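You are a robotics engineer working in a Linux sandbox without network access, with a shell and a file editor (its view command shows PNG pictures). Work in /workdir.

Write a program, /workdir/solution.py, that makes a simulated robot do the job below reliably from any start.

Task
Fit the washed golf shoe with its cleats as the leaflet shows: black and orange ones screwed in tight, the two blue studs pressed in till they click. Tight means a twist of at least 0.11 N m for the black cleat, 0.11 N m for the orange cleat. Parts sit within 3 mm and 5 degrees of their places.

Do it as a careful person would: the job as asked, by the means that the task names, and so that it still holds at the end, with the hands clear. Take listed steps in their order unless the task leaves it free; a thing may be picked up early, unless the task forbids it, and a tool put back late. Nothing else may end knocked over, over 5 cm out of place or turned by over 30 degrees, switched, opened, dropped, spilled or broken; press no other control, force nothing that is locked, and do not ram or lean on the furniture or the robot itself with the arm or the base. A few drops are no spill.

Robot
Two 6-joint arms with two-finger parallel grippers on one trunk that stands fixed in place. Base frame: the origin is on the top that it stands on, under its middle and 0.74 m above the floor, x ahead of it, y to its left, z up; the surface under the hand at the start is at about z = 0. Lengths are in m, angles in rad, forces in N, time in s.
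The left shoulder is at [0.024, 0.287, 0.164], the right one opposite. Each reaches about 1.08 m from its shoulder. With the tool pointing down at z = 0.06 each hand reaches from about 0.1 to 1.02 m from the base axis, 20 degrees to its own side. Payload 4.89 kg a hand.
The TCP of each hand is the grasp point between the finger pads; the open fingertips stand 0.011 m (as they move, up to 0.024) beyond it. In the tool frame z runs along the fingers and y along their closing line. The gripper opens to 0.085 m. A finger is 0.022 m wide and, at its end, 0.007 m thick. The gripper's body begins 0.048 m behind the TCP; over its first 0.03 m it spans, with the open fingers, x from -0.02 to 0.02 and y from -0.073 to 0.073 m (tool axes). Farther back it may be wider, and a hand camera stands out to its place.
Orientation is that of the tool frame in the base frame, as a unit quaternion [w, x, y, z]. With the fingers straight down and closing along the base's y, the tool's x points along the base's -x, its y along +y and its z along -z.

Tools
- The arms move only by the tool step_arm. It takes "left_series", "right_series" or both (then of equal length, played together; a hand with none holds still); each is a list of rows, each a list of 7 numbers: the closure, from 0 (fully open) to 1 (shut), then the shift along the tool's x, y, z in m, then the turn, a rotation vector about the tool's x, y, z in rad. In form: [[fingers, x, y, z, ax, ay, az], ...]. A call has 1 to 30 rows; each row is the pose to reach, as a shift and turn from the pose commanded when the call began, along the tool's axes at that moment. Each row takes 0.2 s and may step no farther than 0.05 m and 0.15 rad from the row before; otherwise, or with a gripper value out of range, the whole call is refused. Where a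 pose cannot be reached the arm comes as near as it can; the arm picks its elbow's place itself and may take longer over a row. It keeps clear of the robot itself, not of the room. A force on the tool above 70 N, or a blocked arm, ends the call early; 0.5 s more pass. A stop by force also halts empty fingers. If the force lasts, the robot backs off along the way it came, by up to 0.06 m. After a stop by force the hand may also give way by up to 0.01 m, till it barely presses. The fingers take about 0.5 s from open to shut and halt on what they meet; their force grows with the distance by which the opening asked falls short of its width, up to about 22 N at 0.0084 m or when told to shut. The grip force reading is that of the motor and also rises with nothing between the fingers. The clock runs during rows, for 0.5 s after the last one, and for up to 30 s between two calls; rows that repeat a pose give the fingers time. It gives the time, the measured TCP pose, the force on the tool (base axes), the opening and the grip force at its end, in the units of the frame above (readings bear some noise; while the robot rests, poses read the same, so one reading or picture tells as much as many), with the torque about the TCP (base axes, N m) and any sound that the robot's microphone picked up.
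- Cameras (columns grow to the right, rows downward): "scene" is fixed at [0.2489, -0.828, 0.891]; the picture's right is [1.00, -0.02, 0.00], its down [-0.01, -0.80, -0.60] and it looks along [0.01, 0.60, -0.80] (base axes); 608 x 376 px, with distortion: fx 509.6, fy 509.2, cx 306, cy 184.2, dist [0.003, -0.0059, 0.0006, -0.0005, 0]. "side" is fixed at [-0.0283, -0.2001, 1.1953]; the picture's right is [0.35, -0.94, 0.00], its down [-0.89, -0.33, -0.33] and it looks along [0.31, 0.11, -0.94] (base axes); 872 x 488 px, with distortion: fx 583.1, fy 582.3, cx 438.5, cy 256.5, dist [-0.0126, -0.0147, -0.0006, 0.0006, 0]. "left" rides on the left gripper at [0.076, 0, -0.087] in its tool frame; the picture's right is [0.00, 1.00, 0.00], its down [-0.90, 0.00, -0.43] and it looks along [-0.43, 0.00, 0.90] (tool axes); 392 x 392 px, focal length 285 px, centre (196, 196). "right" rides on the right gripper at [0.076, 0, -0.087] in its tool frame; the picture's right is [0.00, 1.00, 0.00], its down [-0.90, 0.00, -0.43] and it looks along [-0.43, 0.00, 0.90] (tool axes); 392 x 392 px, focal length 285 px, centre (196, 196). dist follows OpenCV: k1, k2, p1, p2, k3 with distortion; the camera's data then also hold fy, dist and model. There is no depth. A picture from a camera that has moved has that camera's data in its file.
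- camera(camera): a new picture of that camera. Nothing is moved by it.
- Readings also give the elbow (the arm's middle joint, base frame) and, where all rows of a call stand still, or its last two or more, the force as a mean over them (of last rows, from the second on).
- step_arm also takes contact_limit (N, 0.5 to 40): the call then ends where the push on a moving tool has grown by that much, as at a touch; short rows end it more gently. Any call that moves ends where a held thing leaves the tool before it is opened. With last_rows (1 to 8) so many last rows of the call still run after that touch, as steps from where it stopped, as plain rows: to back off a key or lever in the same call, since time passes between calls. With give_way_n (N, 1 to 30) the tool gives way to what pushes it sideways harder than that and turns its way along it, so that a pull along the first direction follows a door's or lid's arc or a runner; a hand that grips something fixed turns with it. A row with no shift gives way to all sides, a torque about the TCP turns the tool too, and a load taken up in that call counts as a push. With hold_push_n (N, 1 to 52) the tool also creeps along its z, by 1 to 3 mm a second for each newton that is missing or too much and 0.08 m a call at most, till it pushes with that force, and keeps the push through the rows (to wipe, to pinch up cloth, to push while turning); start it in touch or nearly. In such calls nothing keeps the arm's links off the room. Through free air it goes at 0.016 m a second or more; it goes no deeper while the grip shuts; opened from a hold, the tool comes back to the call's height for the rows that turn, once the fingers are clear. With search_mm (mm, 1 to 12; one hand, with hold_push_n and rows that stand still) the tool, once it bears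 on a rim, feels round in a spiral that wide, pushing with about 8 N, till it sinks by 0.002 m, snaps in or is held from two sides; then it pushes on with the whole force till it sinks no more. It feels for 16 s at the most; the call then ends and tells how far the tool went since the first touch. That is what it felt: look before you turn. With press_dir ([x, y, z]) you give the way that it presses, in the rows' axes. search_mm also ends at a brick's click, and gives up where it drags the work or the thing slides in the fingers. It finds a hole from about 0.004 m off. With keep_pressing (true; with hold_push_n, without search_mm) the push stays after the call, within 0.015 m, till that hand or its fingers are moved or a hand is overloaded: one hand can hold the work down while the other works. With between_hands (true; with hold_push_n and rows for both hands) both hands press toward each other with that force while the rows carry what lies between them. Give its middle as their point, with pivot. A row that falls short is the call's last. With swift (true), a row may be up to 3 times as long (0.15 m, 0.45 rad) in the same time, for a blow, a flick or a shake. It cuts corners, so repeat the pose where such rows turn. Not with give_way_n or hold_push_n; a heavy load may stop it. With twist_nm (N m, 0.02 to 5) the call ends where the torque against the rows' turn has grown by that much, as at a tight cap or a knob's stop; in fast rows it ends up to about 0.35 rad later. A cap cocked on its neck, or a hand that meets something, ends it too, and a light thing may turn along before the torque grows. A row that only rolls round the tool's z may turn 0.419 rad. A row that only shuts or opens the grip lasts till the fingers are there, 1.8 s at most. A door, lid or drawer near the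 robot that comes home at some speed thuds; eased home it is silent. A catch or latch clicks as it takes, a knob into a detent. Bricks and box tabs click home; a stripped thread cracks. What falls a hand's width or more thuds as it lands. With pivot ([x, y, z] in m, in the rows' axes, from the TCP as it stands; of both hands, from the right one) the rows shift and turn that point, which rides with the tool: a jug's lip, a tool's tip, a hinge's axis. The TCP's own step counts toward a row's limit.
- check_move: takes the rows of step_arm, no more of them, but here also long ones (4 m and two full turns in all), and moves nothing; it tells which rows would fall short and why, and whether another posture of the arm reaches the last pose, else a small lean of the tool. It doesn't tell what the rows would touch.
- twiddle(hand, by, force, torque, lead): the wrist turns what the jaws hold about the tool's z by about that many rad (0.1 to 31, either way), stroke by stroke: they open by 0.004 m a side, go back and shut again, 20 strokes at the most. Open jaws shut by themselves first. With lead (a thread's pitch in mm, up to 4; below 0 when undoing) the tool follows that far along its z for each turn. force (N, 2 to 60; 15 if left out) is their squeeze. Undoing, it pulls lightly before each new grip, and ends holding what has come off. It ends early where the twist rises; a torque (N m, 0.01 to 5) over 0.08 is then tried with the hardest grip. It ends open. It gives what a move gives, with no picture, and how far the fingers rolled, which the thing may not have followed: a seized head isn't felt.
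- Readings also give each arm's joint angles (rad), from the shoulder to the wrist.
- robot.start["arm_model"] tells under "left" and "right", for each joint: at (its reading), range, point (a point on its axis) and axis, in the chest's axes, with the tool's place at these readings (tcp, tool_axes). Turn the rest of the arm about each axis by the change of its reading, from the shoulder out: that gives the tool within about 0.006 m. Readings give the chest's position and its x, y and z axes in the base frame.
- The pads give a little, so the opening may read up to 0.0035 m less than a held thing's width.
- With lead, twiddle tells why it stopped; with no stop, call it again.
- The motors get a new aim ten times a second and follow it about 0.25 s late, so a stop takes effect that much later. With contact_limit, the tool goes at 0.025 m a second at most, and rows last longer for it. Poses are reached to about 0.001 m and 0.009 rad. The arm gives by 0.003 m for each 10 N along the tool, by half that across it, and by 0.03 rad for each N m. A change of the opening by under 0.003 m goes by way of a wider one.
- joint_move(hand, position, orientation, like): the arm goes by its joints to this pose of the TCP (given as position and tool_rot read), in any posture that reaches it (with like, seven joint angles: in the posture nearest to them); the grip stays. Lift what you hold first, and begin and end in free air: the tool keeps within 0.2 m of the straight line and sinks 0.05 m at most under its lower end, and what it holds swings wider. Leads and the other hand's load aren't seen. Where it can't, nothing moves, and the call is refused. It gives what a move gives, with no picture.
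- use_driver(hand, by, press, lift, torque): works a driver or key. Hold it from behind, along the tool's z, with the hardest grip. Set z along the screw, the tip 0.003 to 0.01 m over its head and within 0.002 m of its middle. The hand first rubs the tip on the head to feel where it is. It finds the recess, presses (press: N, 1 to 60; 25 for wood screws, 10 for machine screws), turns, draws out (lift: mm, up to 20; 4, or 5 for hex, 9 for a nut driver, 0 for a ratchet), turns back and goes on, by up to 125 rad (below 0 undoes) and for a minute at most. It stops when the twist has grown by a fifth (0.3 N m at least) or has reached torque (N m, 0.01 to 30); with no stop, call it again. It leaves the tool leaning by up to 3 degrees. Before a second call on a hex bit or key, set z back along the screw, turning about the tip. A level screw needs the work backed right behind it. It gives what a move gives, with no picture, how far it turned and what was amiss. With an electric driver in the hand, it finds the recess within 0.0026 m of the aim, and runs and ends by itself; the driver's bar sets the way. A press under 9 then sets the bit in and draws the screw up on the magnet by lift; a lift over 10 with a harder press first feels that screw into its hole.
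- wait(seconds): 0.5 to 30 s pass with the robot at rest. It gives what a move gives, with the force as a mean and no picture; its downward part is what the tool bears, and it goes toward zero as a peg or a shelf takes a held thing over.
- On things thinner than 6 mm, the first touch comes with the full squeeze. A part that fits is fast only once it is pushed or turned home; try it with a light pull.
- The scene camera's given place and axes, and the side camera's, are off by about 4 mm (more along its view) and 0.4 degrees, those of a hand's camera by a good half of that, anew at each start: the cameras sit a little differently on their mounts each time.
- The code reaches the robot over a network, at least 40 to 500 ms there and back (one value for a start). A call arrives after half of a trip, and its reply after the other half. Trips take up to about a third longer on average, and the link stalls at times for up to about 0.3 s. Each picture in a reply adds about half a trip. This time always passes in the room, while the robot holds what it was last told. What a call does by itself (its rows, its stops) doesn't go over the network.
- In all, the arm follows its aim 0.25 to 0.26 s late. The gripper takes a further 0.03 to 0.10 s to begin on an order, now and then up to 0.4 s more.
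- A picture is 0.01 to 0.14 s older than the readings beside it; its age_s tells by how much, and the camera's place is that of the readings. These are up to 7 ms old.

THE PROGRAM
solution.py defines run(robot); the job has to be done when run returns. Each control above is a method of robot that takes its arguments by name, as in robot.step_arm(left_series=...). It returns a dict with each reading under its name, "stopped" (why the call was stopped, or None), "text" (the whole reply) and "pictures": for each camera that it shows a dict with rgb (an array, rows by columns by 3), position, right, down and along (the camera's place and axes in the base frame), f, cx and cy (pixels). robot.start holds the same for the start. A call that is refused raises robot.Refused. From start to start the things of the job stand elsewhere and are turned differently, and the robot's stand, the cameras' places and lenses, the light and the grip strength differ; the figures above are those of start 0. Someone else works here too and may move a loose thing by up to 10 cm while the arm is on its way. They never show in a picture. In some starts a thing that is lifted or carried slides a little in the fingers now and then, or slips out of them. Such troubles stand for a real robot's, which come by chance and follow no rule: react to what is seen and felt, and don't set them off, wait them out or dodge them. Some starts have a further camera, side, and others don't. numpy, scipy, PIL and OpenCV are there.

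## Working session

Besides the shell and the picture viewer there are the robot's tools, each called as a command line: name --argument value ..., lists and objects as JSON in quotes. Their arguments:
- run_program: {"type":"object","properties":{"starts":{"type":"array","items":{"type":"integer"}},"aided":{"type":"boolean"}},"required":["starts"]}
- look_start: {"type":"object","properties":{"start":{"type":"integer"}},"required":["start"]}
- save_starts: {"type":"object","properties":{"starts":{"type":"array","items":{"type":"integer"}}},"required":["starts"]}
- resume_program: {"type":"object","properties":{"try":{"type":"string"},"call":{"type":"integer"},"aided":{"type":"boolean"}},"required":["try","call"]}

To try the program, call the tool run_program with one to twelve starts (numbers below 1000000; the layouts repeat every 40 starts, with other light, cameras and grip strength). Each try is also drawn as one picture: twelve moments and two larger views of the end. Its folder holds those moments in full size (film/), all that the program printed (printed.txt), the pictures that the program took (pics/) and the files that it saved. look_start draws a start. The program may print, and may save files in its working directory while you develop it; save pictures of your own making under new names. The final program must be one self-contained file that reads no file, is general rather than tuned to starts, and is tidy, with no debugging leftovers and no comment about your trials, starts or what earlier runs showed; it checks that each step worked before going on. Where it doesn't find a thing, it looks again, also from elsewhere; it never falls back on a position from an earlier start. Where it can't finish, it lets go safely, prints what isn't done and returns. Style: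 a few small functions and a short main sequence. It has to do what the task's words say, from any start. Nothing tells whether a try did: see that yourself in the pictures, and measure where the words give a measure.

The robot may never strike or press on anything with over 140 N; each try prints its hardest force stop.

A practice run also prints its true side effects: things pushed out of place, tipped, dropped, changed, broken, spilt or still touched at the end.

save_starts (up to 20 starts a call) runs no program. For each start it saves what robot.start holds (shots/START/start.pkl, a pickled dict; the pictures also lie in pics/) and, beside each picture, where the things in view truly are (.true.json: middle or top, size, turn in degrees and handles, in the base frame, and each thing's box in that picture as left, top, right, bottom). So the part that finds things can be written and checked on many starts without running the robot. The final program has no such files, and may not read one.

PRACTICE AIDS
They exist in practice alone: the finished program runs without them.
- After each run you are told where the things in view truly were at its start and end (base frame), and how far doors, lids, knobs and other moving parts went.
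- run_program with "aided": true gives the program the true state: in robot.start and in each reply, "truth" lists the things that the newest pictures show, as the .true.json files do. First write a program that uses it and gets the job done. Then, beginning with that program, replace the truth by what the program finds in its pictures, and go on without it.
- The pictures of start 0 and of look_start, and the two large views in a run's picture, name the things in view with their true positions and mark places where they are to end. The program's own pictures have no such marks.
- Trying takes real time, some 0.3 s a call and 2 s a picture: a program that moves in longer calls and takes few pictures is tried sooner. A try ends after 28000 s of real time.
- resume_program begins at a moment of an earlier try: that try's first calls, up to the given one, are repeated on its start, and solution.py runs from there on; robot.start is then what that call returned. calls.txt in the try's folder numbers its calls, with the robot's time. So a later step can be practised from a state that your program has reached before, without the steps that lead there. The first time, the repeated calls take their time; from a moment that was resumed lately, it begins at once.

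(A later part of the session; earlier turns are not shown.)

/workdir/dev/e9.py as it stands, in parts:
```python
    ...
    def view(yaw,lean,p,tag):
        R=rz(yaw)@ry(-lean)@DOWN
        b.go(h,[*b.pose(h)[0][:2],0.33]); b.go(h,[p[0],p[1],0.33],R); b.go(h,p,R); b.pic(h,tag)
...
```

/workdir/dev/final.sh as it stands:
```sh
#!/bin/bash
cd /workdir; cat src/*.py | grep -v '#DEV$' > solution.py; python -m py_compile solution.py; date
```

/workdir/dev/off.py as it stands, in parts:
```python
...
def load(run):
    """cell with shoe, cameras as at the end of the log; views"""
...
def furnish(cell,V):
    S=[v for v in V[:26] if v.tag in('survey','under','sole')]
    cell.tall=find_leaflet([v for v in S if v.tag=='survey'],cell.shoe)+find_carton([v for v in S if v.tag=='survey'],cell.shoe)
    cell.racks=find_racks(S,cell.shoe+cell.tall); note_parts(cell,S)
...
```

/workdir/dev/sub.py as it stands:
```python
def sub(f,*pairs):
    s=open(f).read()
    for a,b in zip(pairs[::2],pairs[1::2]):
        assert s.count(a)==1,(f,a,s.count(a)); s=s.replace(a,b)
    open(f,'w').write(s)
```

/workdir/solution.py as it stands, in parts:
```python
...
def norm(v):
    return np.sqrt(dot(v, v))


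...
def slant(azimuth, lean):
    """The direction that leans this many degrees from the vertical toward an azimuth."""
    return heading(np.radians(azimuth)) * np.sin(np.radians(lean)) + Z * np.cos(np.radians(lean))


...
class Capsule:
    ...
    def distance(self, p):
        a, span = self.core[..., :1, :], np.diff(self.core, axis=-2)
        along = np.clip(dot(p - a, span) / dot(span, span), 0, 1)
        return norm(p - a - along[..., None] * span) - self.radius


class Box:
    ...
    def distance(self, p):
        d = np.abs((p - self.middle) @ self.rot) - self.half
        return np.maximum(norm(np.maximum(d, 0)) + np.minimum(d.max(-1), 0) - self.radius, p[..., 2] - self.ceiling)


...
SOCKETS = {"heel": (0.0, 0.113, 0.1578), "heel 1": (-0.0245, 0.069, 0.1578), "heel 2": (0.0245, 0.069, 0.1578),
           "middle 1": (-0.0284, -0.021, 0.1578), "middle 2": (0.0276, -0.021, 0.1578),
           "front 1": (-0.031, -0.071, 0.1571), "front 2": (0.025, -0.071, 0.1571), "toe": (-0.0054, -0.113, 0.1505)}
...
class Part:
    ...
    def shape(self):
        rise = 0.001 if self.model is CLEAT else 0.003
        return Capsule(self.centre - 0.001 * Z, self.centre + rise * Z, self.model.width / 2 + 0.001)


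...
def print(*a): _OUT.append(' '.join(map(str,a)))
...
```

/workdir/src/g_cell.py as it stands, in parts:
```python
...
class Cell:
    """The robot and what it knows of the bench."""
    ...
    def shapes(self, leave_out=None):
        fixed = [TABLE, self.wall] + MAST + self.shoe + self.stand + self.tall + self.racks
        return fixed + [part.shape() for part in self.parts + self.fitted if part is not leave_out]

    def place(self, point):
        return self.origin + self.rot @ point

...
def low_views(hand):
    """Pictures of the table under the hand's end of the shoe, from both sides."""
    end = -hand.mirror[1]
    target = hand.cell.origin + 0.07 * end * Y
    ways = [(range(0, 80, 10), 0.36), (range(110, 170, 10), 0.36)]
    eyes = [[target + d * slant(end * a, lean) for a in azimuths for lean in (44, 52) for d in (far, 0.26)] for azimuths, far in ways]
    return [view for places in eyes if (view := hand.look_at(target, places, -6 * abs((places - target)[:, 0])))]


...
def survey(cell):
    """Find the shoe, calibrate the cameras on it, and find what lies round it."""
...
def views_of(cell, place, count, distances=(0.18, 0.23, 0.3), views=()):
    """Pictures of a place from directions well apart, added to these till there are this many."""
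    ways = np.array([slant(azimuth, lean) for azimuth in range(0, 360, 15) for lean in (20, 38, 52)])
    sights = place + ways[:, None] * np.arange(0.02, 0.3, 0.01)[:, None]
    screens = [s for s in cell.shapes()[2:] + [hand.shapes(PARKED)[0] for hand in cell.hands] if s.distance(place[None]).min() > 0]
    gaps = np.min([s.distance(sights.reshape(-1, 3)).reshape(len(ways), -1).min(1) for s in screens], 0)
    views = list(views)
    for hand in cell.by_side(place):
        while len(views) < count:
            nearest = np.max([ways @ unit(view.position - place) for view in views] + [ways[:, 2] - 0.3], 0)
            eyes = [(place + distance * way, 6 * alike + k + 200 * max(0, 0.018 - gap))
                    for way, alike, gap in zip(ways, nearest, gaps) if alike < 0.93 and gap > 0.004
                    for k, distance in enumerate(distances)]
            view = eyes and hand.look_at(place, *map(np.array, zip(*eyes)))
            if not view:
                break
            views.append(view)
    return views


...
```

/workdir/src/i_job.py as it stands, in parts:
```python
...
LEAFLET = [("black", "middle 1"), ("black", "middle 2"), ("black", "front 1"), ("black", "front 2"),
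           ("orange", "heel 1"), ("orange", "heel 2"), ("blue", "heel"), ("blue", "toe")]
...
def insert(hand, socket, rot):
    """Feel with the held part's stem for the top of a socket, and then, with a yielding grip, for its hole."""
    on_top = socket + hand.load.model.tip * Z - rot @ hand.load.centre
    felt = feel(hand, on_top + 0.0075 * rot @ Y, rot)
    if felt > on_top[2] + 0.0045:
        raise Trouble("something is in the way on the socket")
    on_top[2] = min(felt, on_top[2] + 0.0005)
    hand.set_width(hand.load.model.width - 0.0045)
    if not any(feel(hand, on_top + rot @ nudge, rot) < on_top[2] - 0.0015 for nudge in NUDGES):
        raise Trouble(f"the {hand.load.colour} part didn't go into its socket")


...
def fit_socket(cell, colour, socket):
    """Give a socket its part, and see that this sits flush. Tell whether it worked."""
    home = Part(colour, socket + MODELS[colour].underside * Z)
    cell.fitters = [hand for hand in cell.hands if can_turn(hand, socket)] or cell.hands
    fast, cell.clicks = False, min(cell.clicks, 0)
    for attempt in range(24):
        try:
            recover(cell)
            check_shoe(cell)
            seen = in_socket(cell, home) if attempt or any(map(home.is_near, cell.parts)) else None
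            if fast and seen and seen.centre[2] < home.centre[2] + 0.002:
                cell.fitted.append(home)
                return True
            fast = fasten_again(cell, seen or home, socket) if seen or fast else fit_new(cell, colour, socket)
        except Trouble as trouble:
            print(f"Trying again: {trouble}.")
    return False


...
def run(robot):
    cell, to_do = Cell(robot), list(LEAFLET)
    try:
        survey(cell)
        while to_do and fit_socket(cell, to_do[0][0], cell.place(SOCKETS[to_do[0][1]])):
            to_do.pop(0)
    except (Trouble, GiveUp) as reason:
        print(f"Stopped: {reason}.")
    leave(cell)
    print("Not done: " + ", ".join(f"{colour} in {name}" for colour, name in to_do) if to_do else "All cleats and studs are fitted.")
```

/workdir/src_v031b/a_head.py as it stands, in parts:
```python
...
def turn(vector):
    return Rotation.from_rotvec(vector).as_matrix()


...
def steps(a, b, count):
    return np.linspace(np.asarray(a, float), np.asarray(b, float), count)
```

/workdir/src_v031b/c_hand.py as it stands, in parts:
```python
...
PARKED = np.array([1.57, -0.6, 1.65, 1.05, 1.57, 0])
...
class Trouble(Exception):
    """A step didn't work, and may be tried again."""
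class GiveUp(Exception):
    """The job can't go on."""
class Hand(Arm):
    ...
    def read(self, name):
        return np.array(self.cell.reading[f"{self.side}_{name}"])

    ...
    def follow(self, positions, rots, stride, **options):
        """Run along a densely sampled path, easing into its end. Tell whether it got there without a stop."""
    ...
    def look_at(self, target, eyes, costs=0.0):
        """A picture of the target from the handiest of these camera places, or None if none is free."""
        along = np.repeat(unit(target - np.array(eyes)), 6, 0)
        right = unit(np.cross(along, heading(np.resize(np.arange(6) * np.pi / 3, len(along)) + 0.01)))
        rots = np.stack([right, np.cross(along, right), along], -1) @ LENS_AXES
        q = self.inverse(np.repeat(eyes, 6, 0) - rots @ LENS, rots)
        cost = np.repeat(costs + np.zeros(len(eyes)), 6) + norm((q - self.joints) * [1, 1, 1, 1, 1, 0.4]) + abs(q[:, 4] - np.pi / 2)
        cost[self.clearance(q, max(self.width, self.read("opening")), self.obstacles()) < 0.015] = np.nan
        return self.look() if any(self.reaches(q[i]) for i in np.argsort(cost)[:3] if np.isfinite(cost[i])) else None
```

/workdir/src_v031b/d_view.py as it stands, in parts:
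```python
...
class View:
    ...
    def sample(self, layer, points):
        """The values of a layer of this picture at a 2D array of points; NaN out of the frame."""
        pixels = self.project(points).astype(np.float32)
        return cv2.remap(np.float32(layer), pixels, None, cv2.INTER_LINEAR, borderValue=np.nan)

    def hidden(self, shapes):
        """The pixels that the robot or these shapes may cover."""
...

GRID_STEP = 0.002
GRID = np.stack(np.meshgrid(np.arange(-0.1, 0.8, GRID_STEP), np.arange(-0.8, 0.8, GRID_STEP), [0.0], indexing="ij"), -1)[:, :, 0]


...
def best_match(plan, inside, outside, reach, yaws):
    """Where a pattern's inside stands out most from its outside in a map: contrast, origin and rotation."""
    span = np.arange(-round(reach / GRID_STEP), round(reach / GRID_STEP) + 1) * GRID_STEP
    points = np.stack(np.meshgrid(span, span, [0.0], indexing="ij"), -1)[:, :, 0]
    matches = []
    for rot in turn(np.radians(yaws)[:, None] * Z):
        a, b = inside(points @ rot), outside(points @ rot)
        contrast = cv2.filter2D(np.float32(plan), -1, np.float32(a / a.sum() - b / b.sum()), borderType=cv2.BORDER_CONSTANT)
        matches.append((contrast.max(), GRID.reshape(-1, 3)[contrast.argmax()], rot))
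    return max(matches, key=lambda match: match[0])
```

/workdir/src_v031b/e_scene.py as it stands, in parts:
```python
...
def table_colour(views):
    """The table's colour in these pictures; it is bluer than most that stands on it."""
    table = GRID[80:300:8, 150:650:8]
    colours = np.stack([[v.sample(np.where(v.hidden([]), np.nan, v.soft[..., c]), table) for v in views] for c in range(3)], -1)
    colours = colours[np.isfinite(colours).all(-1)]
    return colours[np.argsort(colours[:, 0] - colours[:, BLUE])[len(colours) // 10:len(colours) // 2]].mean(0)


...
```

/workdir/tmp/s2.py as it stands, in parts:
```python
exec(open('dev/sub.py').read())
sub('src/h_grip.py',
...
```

run_program --starts '[190,168,170,176,177,180,163,174]'

```text
start 190: the program ran to its end; ended at 1445 s after 432 calls; force stops 0; side effects: none; picture: runs/032_start190/film.png
truly, at the start (base frame, m): black cleat middle [0.138, -0.125, 0.01], turned 75.0 degrees; black cleat middle [0.16, 0.129, 0.01], turned -90.0 degrees; black cleat middle [0.35, -0.155, 0.01], turned 143.0 degrees; black cleat middle [0.384, -0.267, 0.01], turned 52.0 degrees; orange cleat middle [0.358, 0.066, 0.011], turned -5.0 degrees; orange cleat middle [0.269, -0.134, 0.01], turned -171.0 degrees; blue push-in stud middle [0.329, 0.28, 0.009], turned 18.0 degrees; blue push-in stud middle [0.264, -0.178, 0.009], turned 168.0 degrees; leaflet middle [0.563, -0.414, 0.133], turned -86.0 degrees; golf shoe middle [0.308, -0.081, 0.105], turned -90.0 degrees; cleat rack middle [0.288, 0.185, 0.007], turned -90.0 degrees
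truly, at the end (base frame, m): black cleat middle [0.28, -0.102, 0.162], turned 84.0 degrees; black cleat middle [0.336, -0.102, 0.162], turned -72.0 degrees; black cleat middle [0.333, -0.152, 0.161], turned -161.0 degrees; black cleat middle [0.277, -0.152, 0.161], turned 86.0 degrees; orange cleat middle [0.284, -0.012, 0.162], turned -45.0 degrees; orange cleat middle [0.333, -0.012, 0.162], turned 163.0 degrees; blue push-in stud middle [0.308, 0.032, 0.161], turned -15.0 degrees; blue push-in stud middle [0.303, -0.194, 0.154], turned 116.0 degrees
All cleats and studs are fitted.

start 168: the program ran to its end; ended at 1458 s after 408 calls; force stops 0; side effects: none; picture: runs/032_start168/film.png
truly, at the start (base frame, m): black cleat middle [0.213, 0.14, 0.01], turned -53.0 degrees; black cleat middle [0.508, 0.255, 0.01], turned -41.0 degrees; black cleat middle [0.325, -0.132, 0.01], turned 91.0 degrees; black cleat middle [0.332, -0.32, 0.01], turned 177.0 degrees; orange cleat middle [0.053, 0.131, 0.01], turned 87.0 degrees; orange cleat middle [0.138, -0.153, 0.01], turned -101.0 degrees; blue push-in stud middle [0.155, 0.183, 0.009], turned 96.0 degrees; blue push-in stud middle [0.388, -0.387, 0.009], turned 61.0 degrees; golf shoe middle [0.308, 0.019, 0.105], turned -90.0 degrees
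truly, at the end (base frame, m): black cleat middle [0.333, -0.052, 0.161], turned -55.0 degrees; black cleat middle [0.28, -0.002, 0.162], turned -108.0 degrees; black cleat middle [0.277, -0.052, 0.161], turned 145.0 degrees; black cleat middle [0.336, -0.002, 0.162], turned 180.0 degrees; orange cleat middle [0.332, 0.088, 0.162], turned 119.0 degrees; orange cleat middle [0.283, 0.088, 0.162], turned -69.0 degrees; blue push-in stud middle [0.308, 0.132, 0.161], turned 81.0 degrees; blue push-in stud middle [0.303, -0.094, 0.154], turned 91.0 degrees
All cleats and studs are fitted.

start 170: the program ran to its end; ended at 1744 s after 477 calls; force stops 0; side effects: none; picture: runs/032_start170/film.png
truly, at the start (base frame, m): black cleat middle [0.094, -0.042, 0.01], turned -122.0 degrees; black cleat middle [0.241, 0.1, 0.01], turned -180.0 degrees; black cleat middle [0.217, -0.178, 0.01], turned 0.0 degrees; black cleat middle [0.342, -0.138, 0.01], turned 155.0 degrees; orange cleat middle [0.489, 0.056, 0.01], turned -72.0 degrees; orange cleat middle [0.172, -0.119, 0.01], turned -164.0 degrees; blue push-in stud middle [0.115, 0.241, 0.009], turned 172.0 degrees; blue push-in stud middle [0.154, -0.252, 0.009], turned 124.0 degrees; golf shoe middle [0.308, -0.081, 0.105], turned -90.0 degrees; leaflet middle [0.517, -0.457, 0.133], turned -95.0 degrees
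truly, at the end (base frame, m): black cleat middle [0.277, -0.152, 0.161], turned -151.0 degrees; black cleat middle [0.28, -0.102, 0.162], turned 146.0 degrees; black cleat middle [0.336, -0.102, 0.162], turned 63.0 degrees; black cleat middle [0.333, -0.152, 0.161], turned -96.0 degrees; orange cleat middle [0.283, -0.012, 0.162], turned -79.0 degrees; orange cleat middle [0.332, -0.012, 0.162], turned -170.0 degrees; blue push-in stud middle [0.308, 0.032, 0.161], turned 150.0 degrees; blue push-in stud middle [0.303, -0.194, 0.154], turned 140.0 degrees
All cleats and studs are fitted.

start 176: the program ran to its end; ended at 1574 s after 488 calls; force stops 0; side effects: none; picture: runs/032_start176/film.png
truly, at the start (base frame, m): black cleat middle [0.106, 0.071, 0.01], turned 37.0 degrees; black cleat middle [0.4, 0.153, 0.01], turned -129.0 degrees; black cleat middle [0.222, -0.401, 0.01], turned 77.0 degrees; black cleat middle [0.152, -0.026, 0.01], turned -179.0 degrees; orange cleat middle [0.341, 0.134, 0.01], turned -177.0 degrees; orange cleat middle [0.383, -0.121, 0.01], turned -65.0 degrees; blue push-in stud middle [0.36, -0.06, 0.009], turned 174.0 degrees; blue push-in stud middle [0.071, -0.208, 0.009], turned 6.0 degrees; leaflet middle [0.463, -0.459, 0.133], turned -73.0 degrees; golf shoe middle [0.258, -0.031, 0.105], turned -90.0 degrees
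truly, at the end (base frame, m): black cleat middle [0.283, -0.102, 0.161], turned -12.0 degrees; black cleat middle [0.286, -0.052, 0.162], turned -150.0 degrees; black cleat middle [0.23, -0.052, 0.162], turned 136.0 degrees; black cleat middle [0.227, -0.102, 0.161], turned 169.0 degrees; orange cleat middle [0.282, 0.038, 0.162], turned 156.0 degrees; orange cleat middle [0.233, 0.038, 0.162], turned -47.0 degrees; blue push-in stud middle [0.253, -0.144, 0.154], turned 106.0 degrees; blue push-in stud middle [0.258, 0.082, 0.161], turned 36.0 degrees
Trying again: the black part has slipped out of the fingers.
All cleats and studs are fitted.

start 177: the program ran to its end; ended at 1484 s after 444 calls; force stops 0; side effects: none; picture: runs/032_start177/film.png
truly, at the start (base frame, m): black cleat middle [0.238, -0.021, 0.01], turned -121.0 degrees; black cleat middle [0.168, 0.124, 0.01], turned -95.0 degrees; black cleat middle [0.409, -0.19, 0.01], turned 168.0 degrees; black cleat middle [0.162, 0.056, 0.01], turned -94.0 degrees; orange cleat middle [0.425, 0.41, 0.01], turned -180.0 degrees; orange cleat middle [0.424, -0.099, 0.01], turned 143.0 degrees; blue push-in stud middle [0.286, 0.254, 0.009], turned -91.0 degrees; blue push-in stud middle [0.388, -0.034, 0.009], turned -132.0 degrees; golf shoe middle [0.308, 0.069, 0.105], turned -90.0 degrees; leaflet middle [0.603, -0.151, 0.133], turned -91.0 degrees; shoelace carton middle [0.618, 0.64, 0.03], turned -97.0 degrees
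truly, at the end (base frame, m): black cleat middle [0.333, -0.002, 0.161], turned -146.0 degrees; black cleat middle [0.277, -0.002, 0.161], turned -100.0 degrees; black cleat middle [0.28, 0.048, 0.162], turned -139.0 degrees; black cleat middle [0.336, 0.048, 0.162], turned -116.0 degrees; orange cleat middle [0.283, 0.138, 0.162], turned 137.0 degrees; orange cleat middle [0.332, 0.138, 0.162], turned 129.0 degrees; blue push-in stud middle [0.308, 0.182, 0.161], turned 93.0 degrees; blue push-in stud middle [0.303, -0.044, 0.154], turned -153.0 degrees
Trying again: the blue part has slipped out of the fingers.
All cleats and studs are fitted.

start 180: the program ran to its end; ended at 1720 s after 496 calls; force stops 0; side effects: none; picture: runs/032_start180/film.png
truly, at the start (base frame, m): black cleat middle [0.415, 0.127, 0.01], turned 164.0 degrees; black cleat middle [0.116, -0.002, 0.01], turned 31.0 degrees; black cleat middle [0.166, -0.086, 0.01], turned -39.0 degrees; black cleat middle [0.479, -0.107, 0.01], turned 138.0 degrees; orange cleat middle [0.264, 0.276, 0.01], turned -114.0 degrees; orange cleat middle [0.303, -0.279, 0.01], turned 161.0 degrees; blue push-in stud middle [0.339, 0.291, 0.009], turned 107.0 degrees; blue push-in stud middle [0.205, -0.237, 0.009], turned -135.0 degrees; golf shoe middle [0.308, -0.081, 0.105], turned -90.0 degrees; shoelace carton middle [0.618, 0.49, 0.03], turned -97.0 degrees
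truly, at the end (base frame, m): black cleat middle [0.277, -0.152, 0.161], turned 152.0 degrees; black cleat middle [0.333, -0.152, 0.161], turned -47.0 degrees; black cleat middle [0.336, -0.102, 0.162], turned -19.0 degrees; black cleat middle [0.28, -0.102, 0.162], turned 142.0 degrees; orange cleat middle [0.283, -0.012, 0.162], turned -134.0 degrees; orange cleat middle [0.332, -0.012, 0.162], turned -128.0 degrees; blue push-in stud middle [0.303, -0.194, 0.154], turned 3.0 degrees; blue push-in stud middle [0.308, 0.032, 0.161], turned -134.0 degrees
Trying again: the black part has slipped out of the fingers.
Trying again: the orange part has slipped out of the fingers.
All cleats and studs are fitted.

start 163: the program ran to its end; ended at 1527 s after 475 calls; force stops 0; side effects: none; picture: runs/032_start163/film.png
truly, at the start (base frame, m): black cleat middle [0.461, 0.072, 0.01], turned 37.0 degrees; black cleat middle [0.392, 0.231, 0.01], turned 77.0 degrees; black cleat middle [0.407, -0.089, 0.01], turned 85.0 degrees; black cleat middle [0.317, -0.215, 0.011], turned 119.0 degrees; orange cleat middle [0.174, -0.042, 0.01], turned 35.0 degrees; orange cleat middle [0.256, -0.063, 0.01], turned -176.0 degrees; blue push-in stud middle [0.437, 0.297, 0.009], turned 118.0 degrees; blue push-in stud middle [0.158, -0.195, 0.009], turned -158.0 degrees; golf shoe middle [0.308, 0.019, 0.105], turned -90.0 degrees; leaflet middle [0.553, -0.363, 0.133], turned -79.0 degrees
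truly, at the end (base frame, m): black cleat middle [0.28, -0.002, 0.162], turned 46.0 degrees; black cleat middle [0.336, -0.002, 0.162], turned 36.0 degrees; black cleat middle [0.333, -0.052, 0.161], turned 60.0 degrees; black cleat middle [0.277, -0.052, 0.161], turned 177.0 degrees; orange cleat middle [0.283, 0.088, 0.162], turned 42.0 degrees; orange cleat middle [0.332, 0.088, 0.162], turned -141.0 degrees; blue push-in stud middle [0.308, 0.132, 0.161], turned 104.0 degrees; blue push-in stud middle [0.303, -0.094, 0.154], turned -136.0 degrees
Trying again: the black part has shifted in the fingers.
Trying again: the black part has slipped out of the fingers.
All cleats and studs are fitted.

start 174: the program ran to its end; ended at 1574 s after 458 calls; force stops 0; side effects: none; picture: runs/032_start174/film.png
truly, at the start (base frame, m): black cleat middle [0.362, 0.049, 0.01], turned 117.0 degrees; black cleat middle [0.221, -0.083, 0.01], turned -52.0 degrees; black cleat middle [0.371, -0.113, 0.01], turned -120.0 degrees; black cleat middle [0.104, -0.299, 0.01], turned -96.0 degrees; orange cleat middle [0.102, 0.208, 0.01], turned 93.0 degrees; orange cleat middle [0.187, -0.144, 0.01], turned -85.0 degrees; blue push-in stud middle [0.416, 0.215, 0.009], turned -122.0 degrees; blue push-in stud middle [0.241, -0.266, 0.009], turned -162.0 degrees; golf shoe middle [0.308, -0.081, 0.105], turned -90.0 degrees; shoelace carton middle [0.618, 0.49, 0.03], turned -97.0 degrees; leaflet middle [0.531, -0.351, 0.133], turned -88.0 degrees
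truly, at the end (base frame, m): black cleat middle [0.28, -0.102, 0.162], turned 101.0 degrees; black cleat middle [0.333, -0.152, 0.161], turned -65.0 degrees; black cleat middle [0.336, -0.102, 0.162], turned -39.0 degrees; black cleat middle [0.277, -0.152, 0.161], turned -41.0 degrees; orange cleat middle [0.283, -0.012, 0.162], turned 65.0 degrees; orange cleat middle [0.332, -0.012, 0.162], turned -89.0 degrees; blue push-in stud middle [0.308, 0.032, 0.161], turned -166.0 degrees; blue push-in stud middle [0.303, -0.194, 0.154], turned -154.0 degrees
All cleats and studs are fitted.
```

View /workdir/runs/032_start180/film.png

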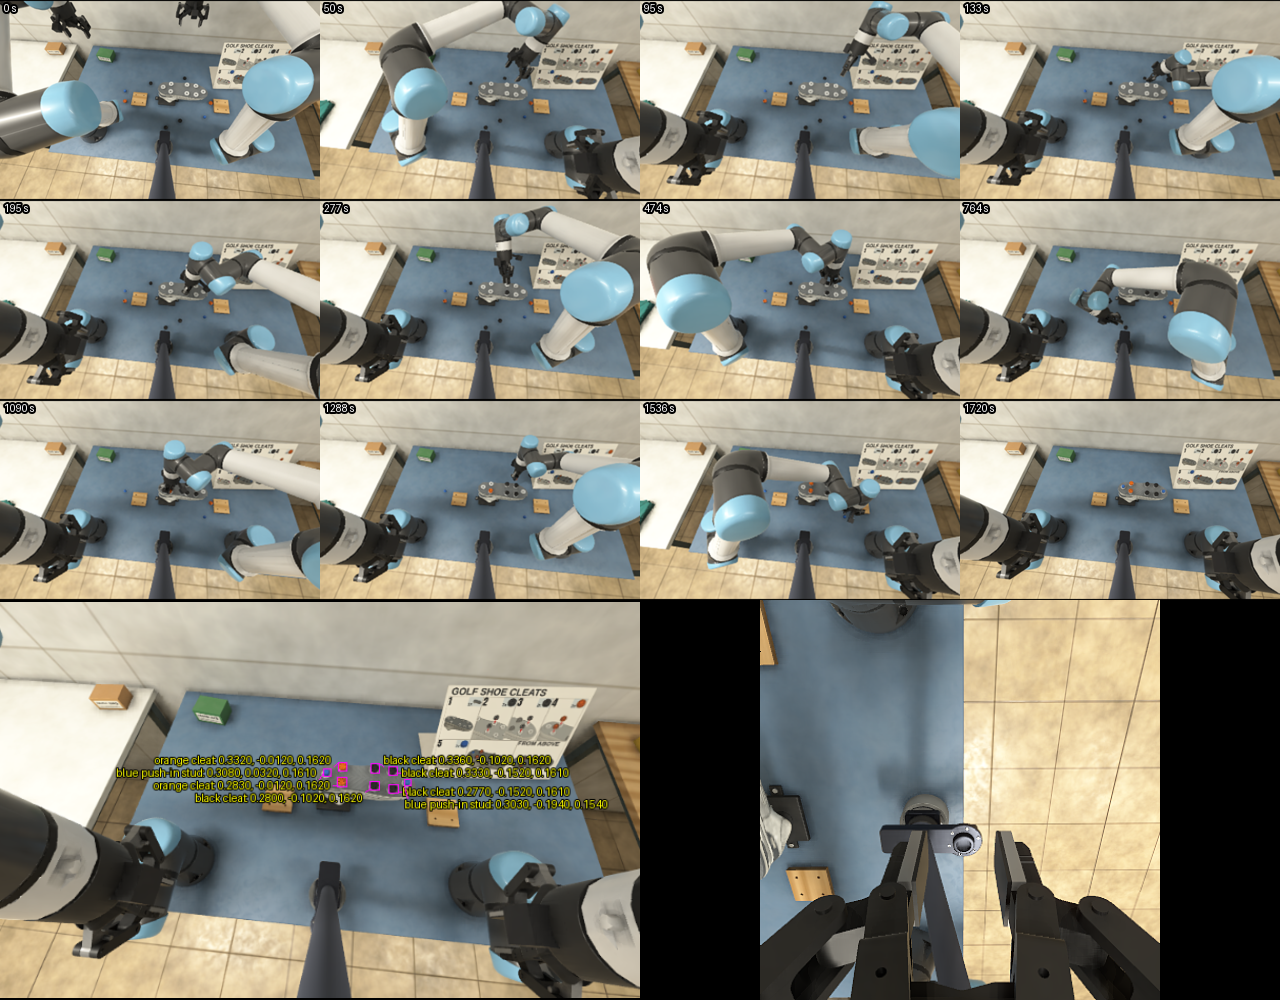

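```bash
cd /workdir; cp -r src src_v032; for r in runs/032_*; do echo $r; grep -n "heard\|Trying\|stopped \[\|held up\|no free\|refused" $r/out.txt | cut -c1-170; done; grep -h twid runs/032_*/out.txt | sed 's/.*twid//' | sed 's/[0-9.]\+/N/g' | sort | uniq -c; awk 'length>130{print FILENAME": "FNR": "length}' src/*.py; python -m pyflakes solution.py 2>&1 | head
```

```text
runs/032_start163
35:Trying again: the black part has shifted in the fingers.
84:Trying again: the black part has slipped out of the fingers.
167:   [423|1397.1] step heard: snap stopped in row 8 (left hand): the force on the tool changed by as much as was asked; the commanded pose now lies on the row's line, a
184:   [463|1491.1] step heard: snap stopped in row 8 (left hand): the force on the tool changed by as much as was asked; the commanded pose now lies on the row's line, a
runs/032_start168
147:   [355|1322.9] step heard: snap stopped in row 8 (right hand): the force on the tool changed by as much as was asked; the commanded pose now lies on the row's line, 
166:   [400|1433.8] step heard: snap stopped in row 7 (right hand): the force on the tool changed by as much as was asked; the commanded pose now lies on the row's line, 
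runs/032_start170
162:   [429|1606.8] step heard: snap stopped in row 7 (right hand): the force on the tool changed by as much as was asked; the commanded pose now lies on the row's line, 
179:   [467|1708.1] step heard: snap stopped in row 7 (left hand): the force on the tool changed by as much as was asked; the commanded pose now lies on the row's line, a
runs/032_start174
159:   [400|1424.2] step heard: snap stopped in row 8 (left hand): the force on the tool changed by as much as was asked; the commanded pose now lies on the row's line, a
176:   [445|1532.7] step heard: snap stopped in row 8 (left hand): the force on the tool changed by as much as was asked; the commanded pose now lies on the row's line, a
runs/032_start176
57:Trying again: the black part has slipped out of the fingers.
161:   [437|1450.3] step heard: snap stopped in row 8 (left hand): the force on the tool changed by as much as was asked; the commanded pose now lies on the row's line, a
180:   [480|1552.2] step heard: snap stopped in row 7 (right hand): the force on the tool changed by as much as was asked; the commanded pose now lies on the row's line, 
runs/032_start177
144:   the left arm was held up on its way
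145:Trying again: the blue part has slipped out of the fingers.
166:   [393|1363.0] step heard: snap stopped in row 8 (left hand): the force on the tool changed by as much as was asked; the commanded pose now lies on the row's line, a
183:   [433|1450.6] step heard: snap stopped in row 8 (right hand): the force on the tool changed by as much as was asked; the commanded pose now lies on the row's line, 
runs/032_start180
32:Trying again: the black part has slipped out of the fingers.
146:Trying again: the orange part has slipped out of the fingers.
169:   [448|1587.3] step heard: snap stopped in row 4 (left hand): the force on the tool changed by as much as was asked; the commanded pose now lies on the row's line, a
183:   [482|1669.9] step heard: snap stopped in row 8 (left hand): the force on the tool changed by as much as was asked; the commanded pose now lies on the row's line, a
runs/032_start190
155:   [388|1338.2] step heard: snap stopped in row 6 (left hand): the force on the tool changed by as much as was asked; the commanded pose now lies on the row's line, a
172:   [422|1413.5] step heard: snap stopped in row 7 (left hand): the force on the tool changed by as much as was asked; the commanded pose now lies on the row's line, a
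     26  fingers rolled: N strokes: N
     48  fingers rolled: N strokes: N stopped: the twist at the wrist rose to the torque asked for
src/c_hand.py: 145: 132
src/g_cell.py: 64: 134
src/g_cell.py: 120: 131
src/g_cell.py: 144: 164
src/h_grip.py: 65: 135
src/h_grip.py: 120: 135
src/h_grip.py: 159: 132
src/i_job.py: 173: 133
python3.13: No module named pyflakes
```

```bash
cd /workdir; for s in 163 176 177 180; do echo == $s; grep -B9 -A7 "^Trying" runs/032_start$s/out.txt | grep -v "^parts" | cut -c1-150; done; grep -n "left the" runs/032_start177/calls.txt | head -3; head -3 runs/032_start177/calls.txt | cut -c1-200
```

```text
== 163
  fit black [279.8  -1.8 162.7] tilt 2 score 0.62 27 2 
== black [335.7  -2.  157.6] t=258.0
  fit black [406.6 -88.6  10.2] tilt 0 score 0.61 29 2 
  close_in right cost 1.9 at [406.6 -88.6  32.7] z [   0.   -0. -100.] t=278.6
    shows 31 off 0.4 [-0.3 -0.1 -0.1] score 0.70
  settled [0.5 0.4 0.3]
  gripped 23.2 load [-0.   0.  22.8] [-0. -0. -1.] 32 
  close_in right cost 1.1 at [335.7  -2.  190.1] z [   0.    0. -100.] t=296.8
    shows 33 off 3.2 [-0.8 -2.4  4.4] score 0.58
Trying again: the black part has shifted in the fingers.
  close_in right cost 1.1 at [ 359.9 -410.    32.8] z [   0.3    0.  -100. ] t=301.6
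  put down [ 0.3 -0.4  4.9] tilt 0
  fit black [340.3  -5.2 149.8] tilt 118 score -0.00 34 2 
  fit black [392.  231.4  10.5] tilt 1 score 0.55 36 2 
  close_in left cost 1.2 at [392.1 231.5  32.9] z [  -0.   -0. -100.] t=352.7
    shows 38 off 0.2 [-0.2 -0.1 -1.7] score 0.70
  settled [-0.3 -0.6 -0.7]
--
   push 0.0
  feel [-0.1  0.2  0. ] f [-0.1 -0.2  0.2]
   push 0.5
   push 0.5
  feel [0.6 0.2 0.5] f [ 0.3  0.1 -1.3]
   push 3.1
   push 3.5
  feel [0.1 0.6 3.5] f [-2.8 -4.1  4.6]
   [222|635.7] step stopped in row 2 (right hand): the held thing left the tool; the commanded pose is now the measured one
Trying again: the black part has slipped out of the fingers.
  fit black [276.7 -52.1 165. ] tilt 1 score 0.61 56 2 
  close_in left cost 1.4 at [276.7 -52.1 187.4] z [   0.    0. -100.] t=689.3
   [245|757.9] twid fingers rolled: 18.151 strokes: 7
  screwed [277.3 -51.7 186.1] 0.0349
   [246|777.5] twid fingers rolled: 0.559 strokes: 2 stopped: the twist at the wrist rose to the torque asked for
  screwed [277.5 -51.6 186. ] 0.0349
== 176
   push 3.4
  feel [-1.1 -0.6  3.4] f [-0.7 -0.4  0.9]
   [149|382.2] step stopped in row 4 (left hand): the held thing left the tool; the commanded pose is now the measured one
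   push 4.9
   push 4.6
  feel [0.4 0.6 4.6] f [ 4.3  1.6 -0.5]
   push 8.0
   push 8.1
  feel [-2.6 -2.4  8.1] f [-0.4  1.   1.3]
Trying again: the black part has slipped out of the fingers.
  fit black [285.5 -52.1 165.8] tilt 0 score 0.69 42 2 
  close_in right cost 1.3 at [285.5 -52.1 188.3] z [   0.    0. -100.] t=447.6
   [182|531.2] twid fingers rolled: 18.64 strokes: 9 stopped: the twist at the wrist rose to the torque asked for
  screwed [285.5 -52.3 185.5] 0.0345
  fit black [285.4 -52.  162.6] tilt 1 score 0.65 44 2 
== black [ 227.1 -102.   157.1] t=542.5
== 177
  close_in left cost 1.3 at [453.7 373.1  30.5] z [-25.8 -21.6 -94.2] t=1181.2
  put down [-0.2  0.3 -0. ] tilt 0
  fit blue [449.3 370.5   8.2] tilt 5 score 0.53 76 2 
  close_in left cost 2.2 at [449.2 370.3  31.1] z [   0.    0. -100.] t=1208.5
    shows 78 off 0.3 [ 0.3 -0.1 -0.7] score 0.77
  settled [ 0.1  0.4 -0.1]
  gripped 17.9 load [-0.4  0.  22.6] [-0.  0. -1.] 79 
   [332|1223.0] step stopped in row 8 (left hand): the held thing left the tool; the commanded pose is now the measured one
   the left arm was held up on its way
Trying again: the blue part has slipped out of the fingers.
  fit blue [308.8 175.8 152.7] tilt 135 score -0.17 83 2 
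  fit blue [341.5 287.3   8.8] tilt 90 score 0.36 85 2 
  fit blue [341.6 287.3   8.7] tilt 89 score 0.39 85 3 
  close_in left cost 6.7 at [357.  288.3  25.2] z [-82.7 -13.  -54.7] t=1280.7
    shows 88 off 0.5 [ 0.3 -0.5 -0.7] score 0.42
  settled [ 0.2 -0.8  0.7]
== 180
   push 2.9
  feel [-0.7 -1.5  2.9] f [-0.2  0.1  1. ]
   [85|208.6] step stopped in row 4 (right hand): the held thing left the tool; the commanded pose is now the measured one
   push 4.3
   push 3.8
  feel [0.3 0.6 3.8] f [-0.3  0.2  0.6]
   push 5.9
   push 4.1
  feel [ 1.  -0.6  4.1] f [ 1.  -0.2  0.4]
Trying again: the black part has slipped out of the fingers.
  fit black [ 279.7 -102.1  165.8] tilt 1 score 0.63 30 2 
  close_in left cost 1.2 at [ 279.9 -102.   188.3] z [   0.    0. -100.] t=286.8
   [121|377.8] twid fingers rolled: 18.64 strokes: 10 stopped: the twist at the wrist rose to the torque asked for
  screwed [ 280.  -102.   187.1] 0.0349
  fit black [ 279.8 -102.2  162.5] tilt 0 score 0.69 32 2 
== black [ 335.5 -102.   157.6] t=388.9
--
   push 0.3
   push 0.3
  feel [ 0.  -0.   0.3] f [ 0.6 -1.5 -0.5]
   push 3.0
   push 2.7
  feel [0.5 0.6 2.7] f [-0.4 -0.6  4. ]
   push 4.8
   push 3.5
  feel [0.2 0.3 3.5] f [0.3 0.3 0. ]
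Trying again: the orange part has slipped out of the fingers.
  fit orange [332.5 -11.8 165.5] tilt 1 score 0.66 80 2 
  close_in left cost 1.3 at [332.5 -11.8 188. ] z [   0.    0. -100.] t=1391.2
   [405|1456.1] twid fingers rolled: 18.5 strokes: 7
  screwed [333.2 -11.9 185.1] 0.0346
   [406|1474.3] twid fingers rolled: 0.209 strokes: 2 stopped: the twist at the wrist rose to the torque asked for
  screwed [332.7 -12.2 185.3] 0.0346
1 4.1 s step_arm
2 8.1 s step_arm
3 10.7 s step_arm
```

```bash
cd /workdir; sed -n '56,86p' runs/032_start163/out.txt | cut -c1-150; echo; sed -n '36,58p' runs/032_start176/out.txt | cut -c1-150; echo;  sed -n '9,33p' runs/032_start180/out.txt | cut -c1-150; echo; sed -n '126,147p' runs/032_start180/out.txt | cut -c1-150
```

```text
  fit black [ 316.5 -214.8   11.3] tilt 42 score 0.47 43 2 
  fit black [ 316.7 -214.6   11.5] tilt 42 score 0.51 43 3 
  close_in right cost 5.5 at [ 310.  -213.4   32.8] z [ 30.   -7.5 -95.1] t=532.0
    shows 46 off 0.5 [-0.4  0.3 -1.4] score 0.63
  settled [ 0.1 -0.6 -0. ]
  gripped 23.2 load [-1.   0.  22.3] [-0.6  0.  -0.8] 47 
  close_in right cost 2.1 at [447.6 -63.4  27.6] z [ 10.   56.9 -81.6] t=552.0
  put down [ 0.4 -0.5  0.6] tilt 0
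  fit black [450.5 -50.9  10.5] tilt 1 score 0.69 48 2 
  close_in right cost 1.7 at [450.4 -50.9  33. ] z [   0.    0. -100.] t=579.7
    shows 50 off 0.4 [-0.3 -0.3 -0.3] score 0.72
  settled [-0.4  0.4  0.4]
  gripped 23.3 load [-0.6  0.  22.9] [ 0.  0. -1.] 51 
  close_in right cost 1.1 at [277.1 -52.1 189.4] z [   0.    0. -100.] t=598.2
    shows 52 off 1.1 [ 0.2 -0.6  3.1] score 0.62
   push 2.7
   push 2.7
  feel [-0.4  0.4  2.7] f [-0.5  0.5  0.4]
   push 0.0
   push 0.0
  feel [-0.1  0.2  0. ] f [-0.1 -0.2  0.2]
   push 0.5
   push 0.5
  feel [0.6 0.2 0.5] f [ 0.3  0.1 -1.3]
   push 3.1
   push 3.5
  feel [0.1 0.6 3.5] f [-2.8 -4.1  4.6]
   [222|635.7] step stopped in row 2 (right hand): the held thing left the tool; the commanded pose is now the measured one
Trying again: the black part has slipped out of the fingers.
parts ora [256 -63  11] 1.04; ora [174 -41  11] 1.01; blu [436 296  11] 1.03; blu [ 158 -193   11] 0.99; bla [ 360 -410   14] 1.00; bla [ 188 -575   1
  fit black [276.7 -52.1 165. ] tilt 1 score 0.61 56 2 

   push 2.6
  feel [ 0.2 -0.   2.6] f [-0.5  0.4  1.1]
   push -0.7
   push -0.7
  feel [-0.2  0.5 -0.7] f [ 0.2 -0.3 -0.3]
   push 2.2
   push 0.0
  feel [ 0.1 -0.2  0. ] f [0.3 0.4 0.7]
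   push 2.7
   push 2.3
  feel [-0.1  0.2  2.3] f [-0.1 -0.5  0.4]
   push 3.2
   push 3.4
  feel [-1.1 -0.6  3.4] f [-0.7 -0.4  0.9]
   [149|382.2] step stopped in row 4 (left hand): the held thing left the tool; the commanded pose is now the measured one
   push 4.9
   push 4.6
  feel [0.4 0.6 4.6] f [ 4.3  1.6 -0.5]
   push 8.0
   push 8.1
  feel [-2.6 -2.4  8.1] f [-0.4  1.   1.3]
Trying again: the black part has slipped out of the fingers.
parts bla [152 -25  11] 1.00; ora [ 384 -119   11] 1.05; ora [342 134  11] 1.05; blu [360 -59  11] 1.06; blu [  72 -205   11] 1.03; bla [156   6  11] 

  fit black [ 479.3 -107.1   10.2] tilt 1 score 0.54 22 2 
  close_in right cost 1.2 at [ 479.3 -107.1   32.7] z [  -0.    0. -100.] t=150.5
    shows 24 off 0.4 [-0.2 -0.3  0.8] score 0.71
  settled [-0.2  0.2  0.2]
  gripped 23.3 load [ 0.1  0.  22.6] [-0.  0. -1.] 25 
  close_in right cost 1.0 at [ 279.5 -102.   190.1] z [   0.    0. -100.] t=172.3
    shows 26 off 1.0 [-0.4 -0.3  4.1] score 0.65
   push 2.0
   push 2.3
  feel [0.7 0.3 2.3] f [-0.4 -0.7  0.4]
   push -0.6
   push -0.6
  feel [ 0.3  0.  -0.6] f [0.6 1.4 0. ]
   push 2.4
   push 2.9
  feel [-0.7 -1.5  2.9] f [-0.2  0.1  1. ]
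   [85|208.6] step stopped in row 4 (right hand): the held thing left the tool; the commanded pose is now the measured one
   push 4.3
   push 3.8
  feel [0.3 0.6 3.8] f [-0.3  0.2  0.6]
   push 5.9
   push 4.1
  feel [ 1.  -0.6  4.1] f [ 1.  -0.2  0.4]
Trying again: the black part has slipped out of the fingers.
parts bla [116  -1  11] 0.99; bla [166 -85  11] 0.99; bla [416 128  11] 0.95; ora [ 302 -279   11] 1.05; ora [264 276  11] 0.91; blu [ 204 -235   11] 

  put down [-0.6 -0.   0. ] tilt 0
  fit orange [ 449.5 -170.9   10.3] tilt 2 score 0.71 72 2 
  close_in right cost 1.6 at [ 449.7 -170.9   32.8] z [  -0.    0. -100.] t=1269.8
    shows 74 off 0.2 [ 0.  -0.2 -3.9] score 0.76
  settled [ 0.3 -0.9  0.5]
  gripped 23.5 load [-0.4  0.  23. ] [-0.  0. -1.] 75 
  close_in right cost 1.0 at [332.4 -12.  190.1] z [   0.    0. -100.] t=1291.1
    shows 76 off 1.8 [-0.4 -0.4  8.5] score 0.55
   push 3.4
   push 3.3
  feel [0.3 1.  3.3] f [ 0.2 -0.6  0.7]
   push 0.3
   push 0.3
  feel [ 0.  -0.   0.3] f [ 0.6 -1.5 -0.5]
   push 3.0
   push 2.7
  feel [0.5 0.6 2.7] f [-0.4 -0.6  4. ]
   push 4.8
   push 3.5
  feel [0.2 0.3 3.5] f [0.3 0.3 0. ]
Trying again: the orange part has slipped out of the fingers.
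parts blu [ 204 -235   11] 1.04; blu [338 292  11] 1.01; bla [ 314 -183  163] 0.77; ora [338 -11 163] 0.81;
```

```bash
cd /workdir; cat > tmp/s3.py <<'E'
exec(open('dev/sub.py').read())
sub('src/i_job.py',
'''    if felt > on_top[2] + 0.0045:
        raise Trouble("something is in the way on the socket")
    on_top[2] = min(felt, on_top[2] + 0.0005)
''','''    if felt > on_top[2] + 0.0055:
        raise Trouble("something is in the way on the socket")
    on_top[2] = felt
''',
'''    print("Not done: " + ", ".join(f"{colour} in {name}" for colour, name in to_do) if to_do else "All cleats and studs are fitted.")
''','''    missing = ", ".join(f"{colour} in socket '{name}'" for colour, name in to_do)
    print(f"Not done: {missing}." if to_do else "All cleats and studs are fitted.")
''',
'''    cell, to_do = Cell(robot), list(LEAFLET)
    try:
        survey(cell)
        while to_do and fit_socket(cell, to_do[0][0], cell.place(SOCKETS[to_do[0][1]])):
            to_do.pop(0)
''','''    cell, to_do = Cell(robot), list(LEAFLET)
    try:
        survey(cell)
        for colour, name in LEAFLET:
            fit_socket(cell, colour, cell.place(SOCKETS[name]))
            to_do.pop(0)
''',
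'''    """Give a socket its part, and see that this sits flush. Tell whether it worked."""''',
'''    """Give a socket its part, and see that this sits flush."""''',
'''                cell.fitted.append(home)
                return True
''','''                cell.fitted.append(home)
                return
''',
'''            print(f"Trying again: {trouble}.")
    return False
''','''            print(f"Trying again: {trouble}.")
    raise GiveUp(f"no {colour} part could be made fast")
''')
sub('src/c_hand.py',
'''        cost = np.repeat(costs + np.zeros(len(eyes)), 6) + norm((q - self.joints) * [1, 1, 1, 1, 1, 0.4]) + abs(q[:, 4] - np.pi / 2)
''','''        cost = norm((q - self.joints) * [1, 1, 1, 1, 1, 0.4]) + abs(q[:, 4] - np.pi / 2)
        cost += np.repeat(costs + np.zeros(len(eyes)), 6)
''')
sub('src/g_cell.py',
'''    ways = [(range(0, 80, 10), 0.36), (range(110, 170, 10), 0.36)]
    eyes = [[target + d * slant(end * a, lean) for a in azimuths for lean in (44, 52) for d in (far, 0.26)] for azimuths, far in ways]
''','''    eyes = [[target + distance * slant(end * azimuth, lean) for azimuth, lean, distance in product(side, (44, 52), (0.36, 0.26))]
            for side in (range(0, 80, 10), range(110, 170, 10))]
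''',
'''    screens = [s for s in cell.shapes()[2:] + [hand.shapes(PARKED)[0] for hand in cell.hands] if s.distance(place[None]).min() > 0]
''','''    screens = cell.shapes()[2:] + [hand.shapes(PARKED)[0] for hand in cell.hands]
    screens = [shape for shape in screens if shape.distance(place[None]).min() > 0]
''')
E
python tmp/s3.py; dev/final.sh; awk 'length>125{print FNR": "length": "$0}' solution.py; wc solution.py; grep -n "DEV\|_true\|\.n\b" solution.py; python - <<'E'
import ast,collections
src=open('/workdir/solution.py').read(); t=ast.parse(src)
loads=collections.Counter()
for n in ast.walk(t):
    if isinstance(n,ast.Name) and isinstance(n.ctx,ast.Load): loads[n.id]+=1
    if isinstance(n,ast.Attribute) and isinstance(n.ctx,ast.Load): loads[n.attr]+=1
for n in ast.walk(t):
    names=[]
    if isinstance(n,(ast.FunctionDef,ast.ClassDef)): names=[n.name]
    if isinstance(n,ast.Name) and isinstance(n.ctx,ast.Store): names=[n.id]
    if isinstance(n,ast.Attribute) and isinstance(n.ctx,ast.Store): names=[n.attr]
    if isinstance(n,ast.alias): names=[n.asname or n.name]
    for x in names:
        if not loads[x] and not x.startswith('_'): print('unused',x,getattr(n,'lineno',0))
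for f in ast.walk(t):
    if isinstance(f,ast.FunctionDef):
        L={n.id for n in ast.walk(f) if isinstance(n,ast.Name) and isinstance(n.ctx,ast.Load)}
        S={n.id for n in ast.walk(f) if isinstance(n,ast.Name) and isinstance(n.ctx,ast.Store)}|{a.arg for a in f.args.args}
        if S-L-{'_','self'}: print(f.name,S-L-{'_','self'})
E
```

```text
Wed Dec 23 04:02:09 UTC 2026
274: 130:         marks = np.r_[np.linspace(0, run[-1], int(run[-1]) + 2)[1:-1], run[-1] - min(run[-1], 1) * np.array([0.4, 0.15, 0.05, 0])]
285: 127:         return self.follow(steps(self.position, position, 1000), self.rot @ turn(steps(0 * X, swing, 1000)), stride, **options)
416: 126:             points = (points[:, None] + np.linspace(0, 1, 8)[:, None] * (shape.core.mean(0) - points)[:, None]).reshape(-1, 3)
424: 129: GRID = np.stack(np.meshgrid(np.arange(-0.1, 0.8, GRID_STEP), np.arange(-0.8, 0.8, GRID_STEP), [0.0], indexing="ij"), -1)[:, :, 0]
513: 128:     colours = np.stack([[v.sample(np.where(v.hidden([]), np.nan, v.soft[..., c]), table) for v in views] for c in range(3)], -1)
823: 129:     eyes = [[target + distance * slant(end * azimuth, lean) for azimuth, lean, distance in product(side, (44, 52), (0.36, 0.26))]
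1005: 128:         options += map(Approach, costs + np.max(along, 0) + along[-1] + 0.05 * extra, [hand] * len(best), positions, rots, back)
 1282  7885 62679 solution.py
```

```bash
cd /workdir; cat > tmp/s4.py <<'E'
exec(open('dev/sub.py').read())
sub('src/c_hand.py',
'''        marks = np.r_[np.linspace(0, run[-1], int(run[-1]) + 2)[1:-1], run[-1] - min(run[-1], 1) * np.array([0.4, 0.15, 0.05, 0])]
''','''        easing = run[-1] - min(run[-1], 1) * np.array([0.4, 0.15, 0.05, 0])
        marks = np.r_[np.linspace(0, run[-1], int(run[-1]) + 2)[1:-1], easing]
''',
'''        return self.follow(steps(self.position, position, 1000), self.rot @ turn(steps(0 * X, swing, 1000)), stride, **options)
''','''        rots = self.rot @ turn(steps(0 * X, swing, 1000))
        return self.follow(steps(self.position, position, 1000), rots, stride, **options)
''')
sub('src/d_view.py',
'''            points = (points[:, None] + np.linspace(0, 1, 8)[:, None] * (shape.core.mean(0) - points)[:, None]).reshape(-1, 3)
''','''            points = steps(points, shape.core.mean(0), 8).reshape(-1, 3)
''',
'''GRID_STEP = 0.002
GRID = np.stack(np.meshgrid(np.arange(-0.1, 0.8, GRID_STEP), np.arange(-0.8, 0.8, GRID_STEP), [0.0], indexing="ij"), -1)[:, :, 0]
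''','''def level_grid(xs, ys):
    return np.stack(np.meshgrid(xs, ys, [0.0], indexing="ij"), -1)[:, :, 0]


GRID_STEP = 0.002
GRID = level_grid(np.arange(-0.1, 0.8, GRID_STEP), np.arange(-0.8, 0.8, GRID_STEP))
''',
'''    points = np.stack(np.meshgrid(span, span, [0.0], indexing="ij"), -1)[:, :, 0]
    matches = []
''','''    points, matches = level_grid(span, span), []
''')
sub('src/e_scene.py',
'''    table = GRID[80:300:8, 150:650:8]
    colours = np.stack([[v.sample(np.where(v.hidden([]), np.nan, v.soft[..., c]), table) for v in views] for c in range(3)], -1)
''','''    table = GRID[80:300:8, 150:650:8]
    colours = np.array([view.sample(np.where(view.hidden([])[..., None], np.nan, view.soft), table) for view in views])
''')
sub('src/g_cell.py',
'''    eyes = [[target + distance * slant(end * azimuth, lean) for azimuth, lean, distance in product(side, (44, 52), (0.36, 0.26))]
''','''    eyes = [[target + far * slant(end * azimuth, lean) for azimuth, lean, far in product(side, (44, 52), (0.36, 0.26))]
''')
sub('src/h_grip.py',
'''        options += map(Approach, costs + np.max(along, 0) + along[-1] + 0.05 * extra, [hand] * len(best), positions, rots, back)
''','''        totals = costs + np.max(along, 0) + along[-1] + 0.05 * extra
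        options += map(Approach, totals, [hand] * len(best), positions, rots, back)
''')
E
python tmp/s4.py; cat > tmp/t9.py <<'E'
exec(open('dev/off.py').read())
cell,V=load('runs/032_start180')
for h in cell.hands:
    print(h.table_colour, table_colour([v for v in V[:8] if v.hand is h and v.tag=='survey']))
furnish(cell,V)
E
python tmp/t9.py; head -7 runs/032_start180/out.txt; dev/build.sh
```

```text
[4.686 4.853 4.954] [4.687 4.855 4.956]
[4.781 4.925 4.997] [4.783 4.926 4.999]
leaflet 0.78676283 [ 0.432 -0.514  0.   ] 5.0
carton 0.90909094 [0.624 0.482 0.   ]
rack 0.83330536 [0.288 0.184 0.   ] 0.0
rack 0.81958544 [ 0.288 -0.344  0.   ] 0.0
parts bla [116  -1  11] 0.99; bla [166 -85  11] 0.99; bla [416 128  11] 0.95; bla [ 478 -107   11] 0.94; ora [ 302 -279   11] 1.05; ora [264 276  11] 0.91; blu [ 204 -235   11] 1.04; blu [338 292  11] 1.01;
shoe 0.32934234
leaflet 0.79031634 [ 0.4 -0.5  0. ] 5.0
carton 0.90909094 [0.6 0.5 0. ]
calib [-2.1 -3.  -0.2  0.5  0.1 -1.4 -0.2  3.2 -0.9 -1.4 -7.3  1.2 -2.  -0.9 -0.9 -2.3 -3.1] 3702 0.18350780960760094
rack 0.83330536 [0.3 0.2 0. ] 0.0
rack 0.81958544 [ 0.3 -0.3  0. ] 0.0
parts bla [116  -1  11] 0.99; bla [166 -85  11] 0.99; bla [416 128  11] 0.95; bla [ 478 -107   11] 0.94; ora [ 302 -279   11] 1.05; ora [264 276  11] 0.91; blu [ 204 -235   11] 1.04; blu [338 292  11] 1.01;
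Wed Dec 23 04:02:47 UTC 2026
```

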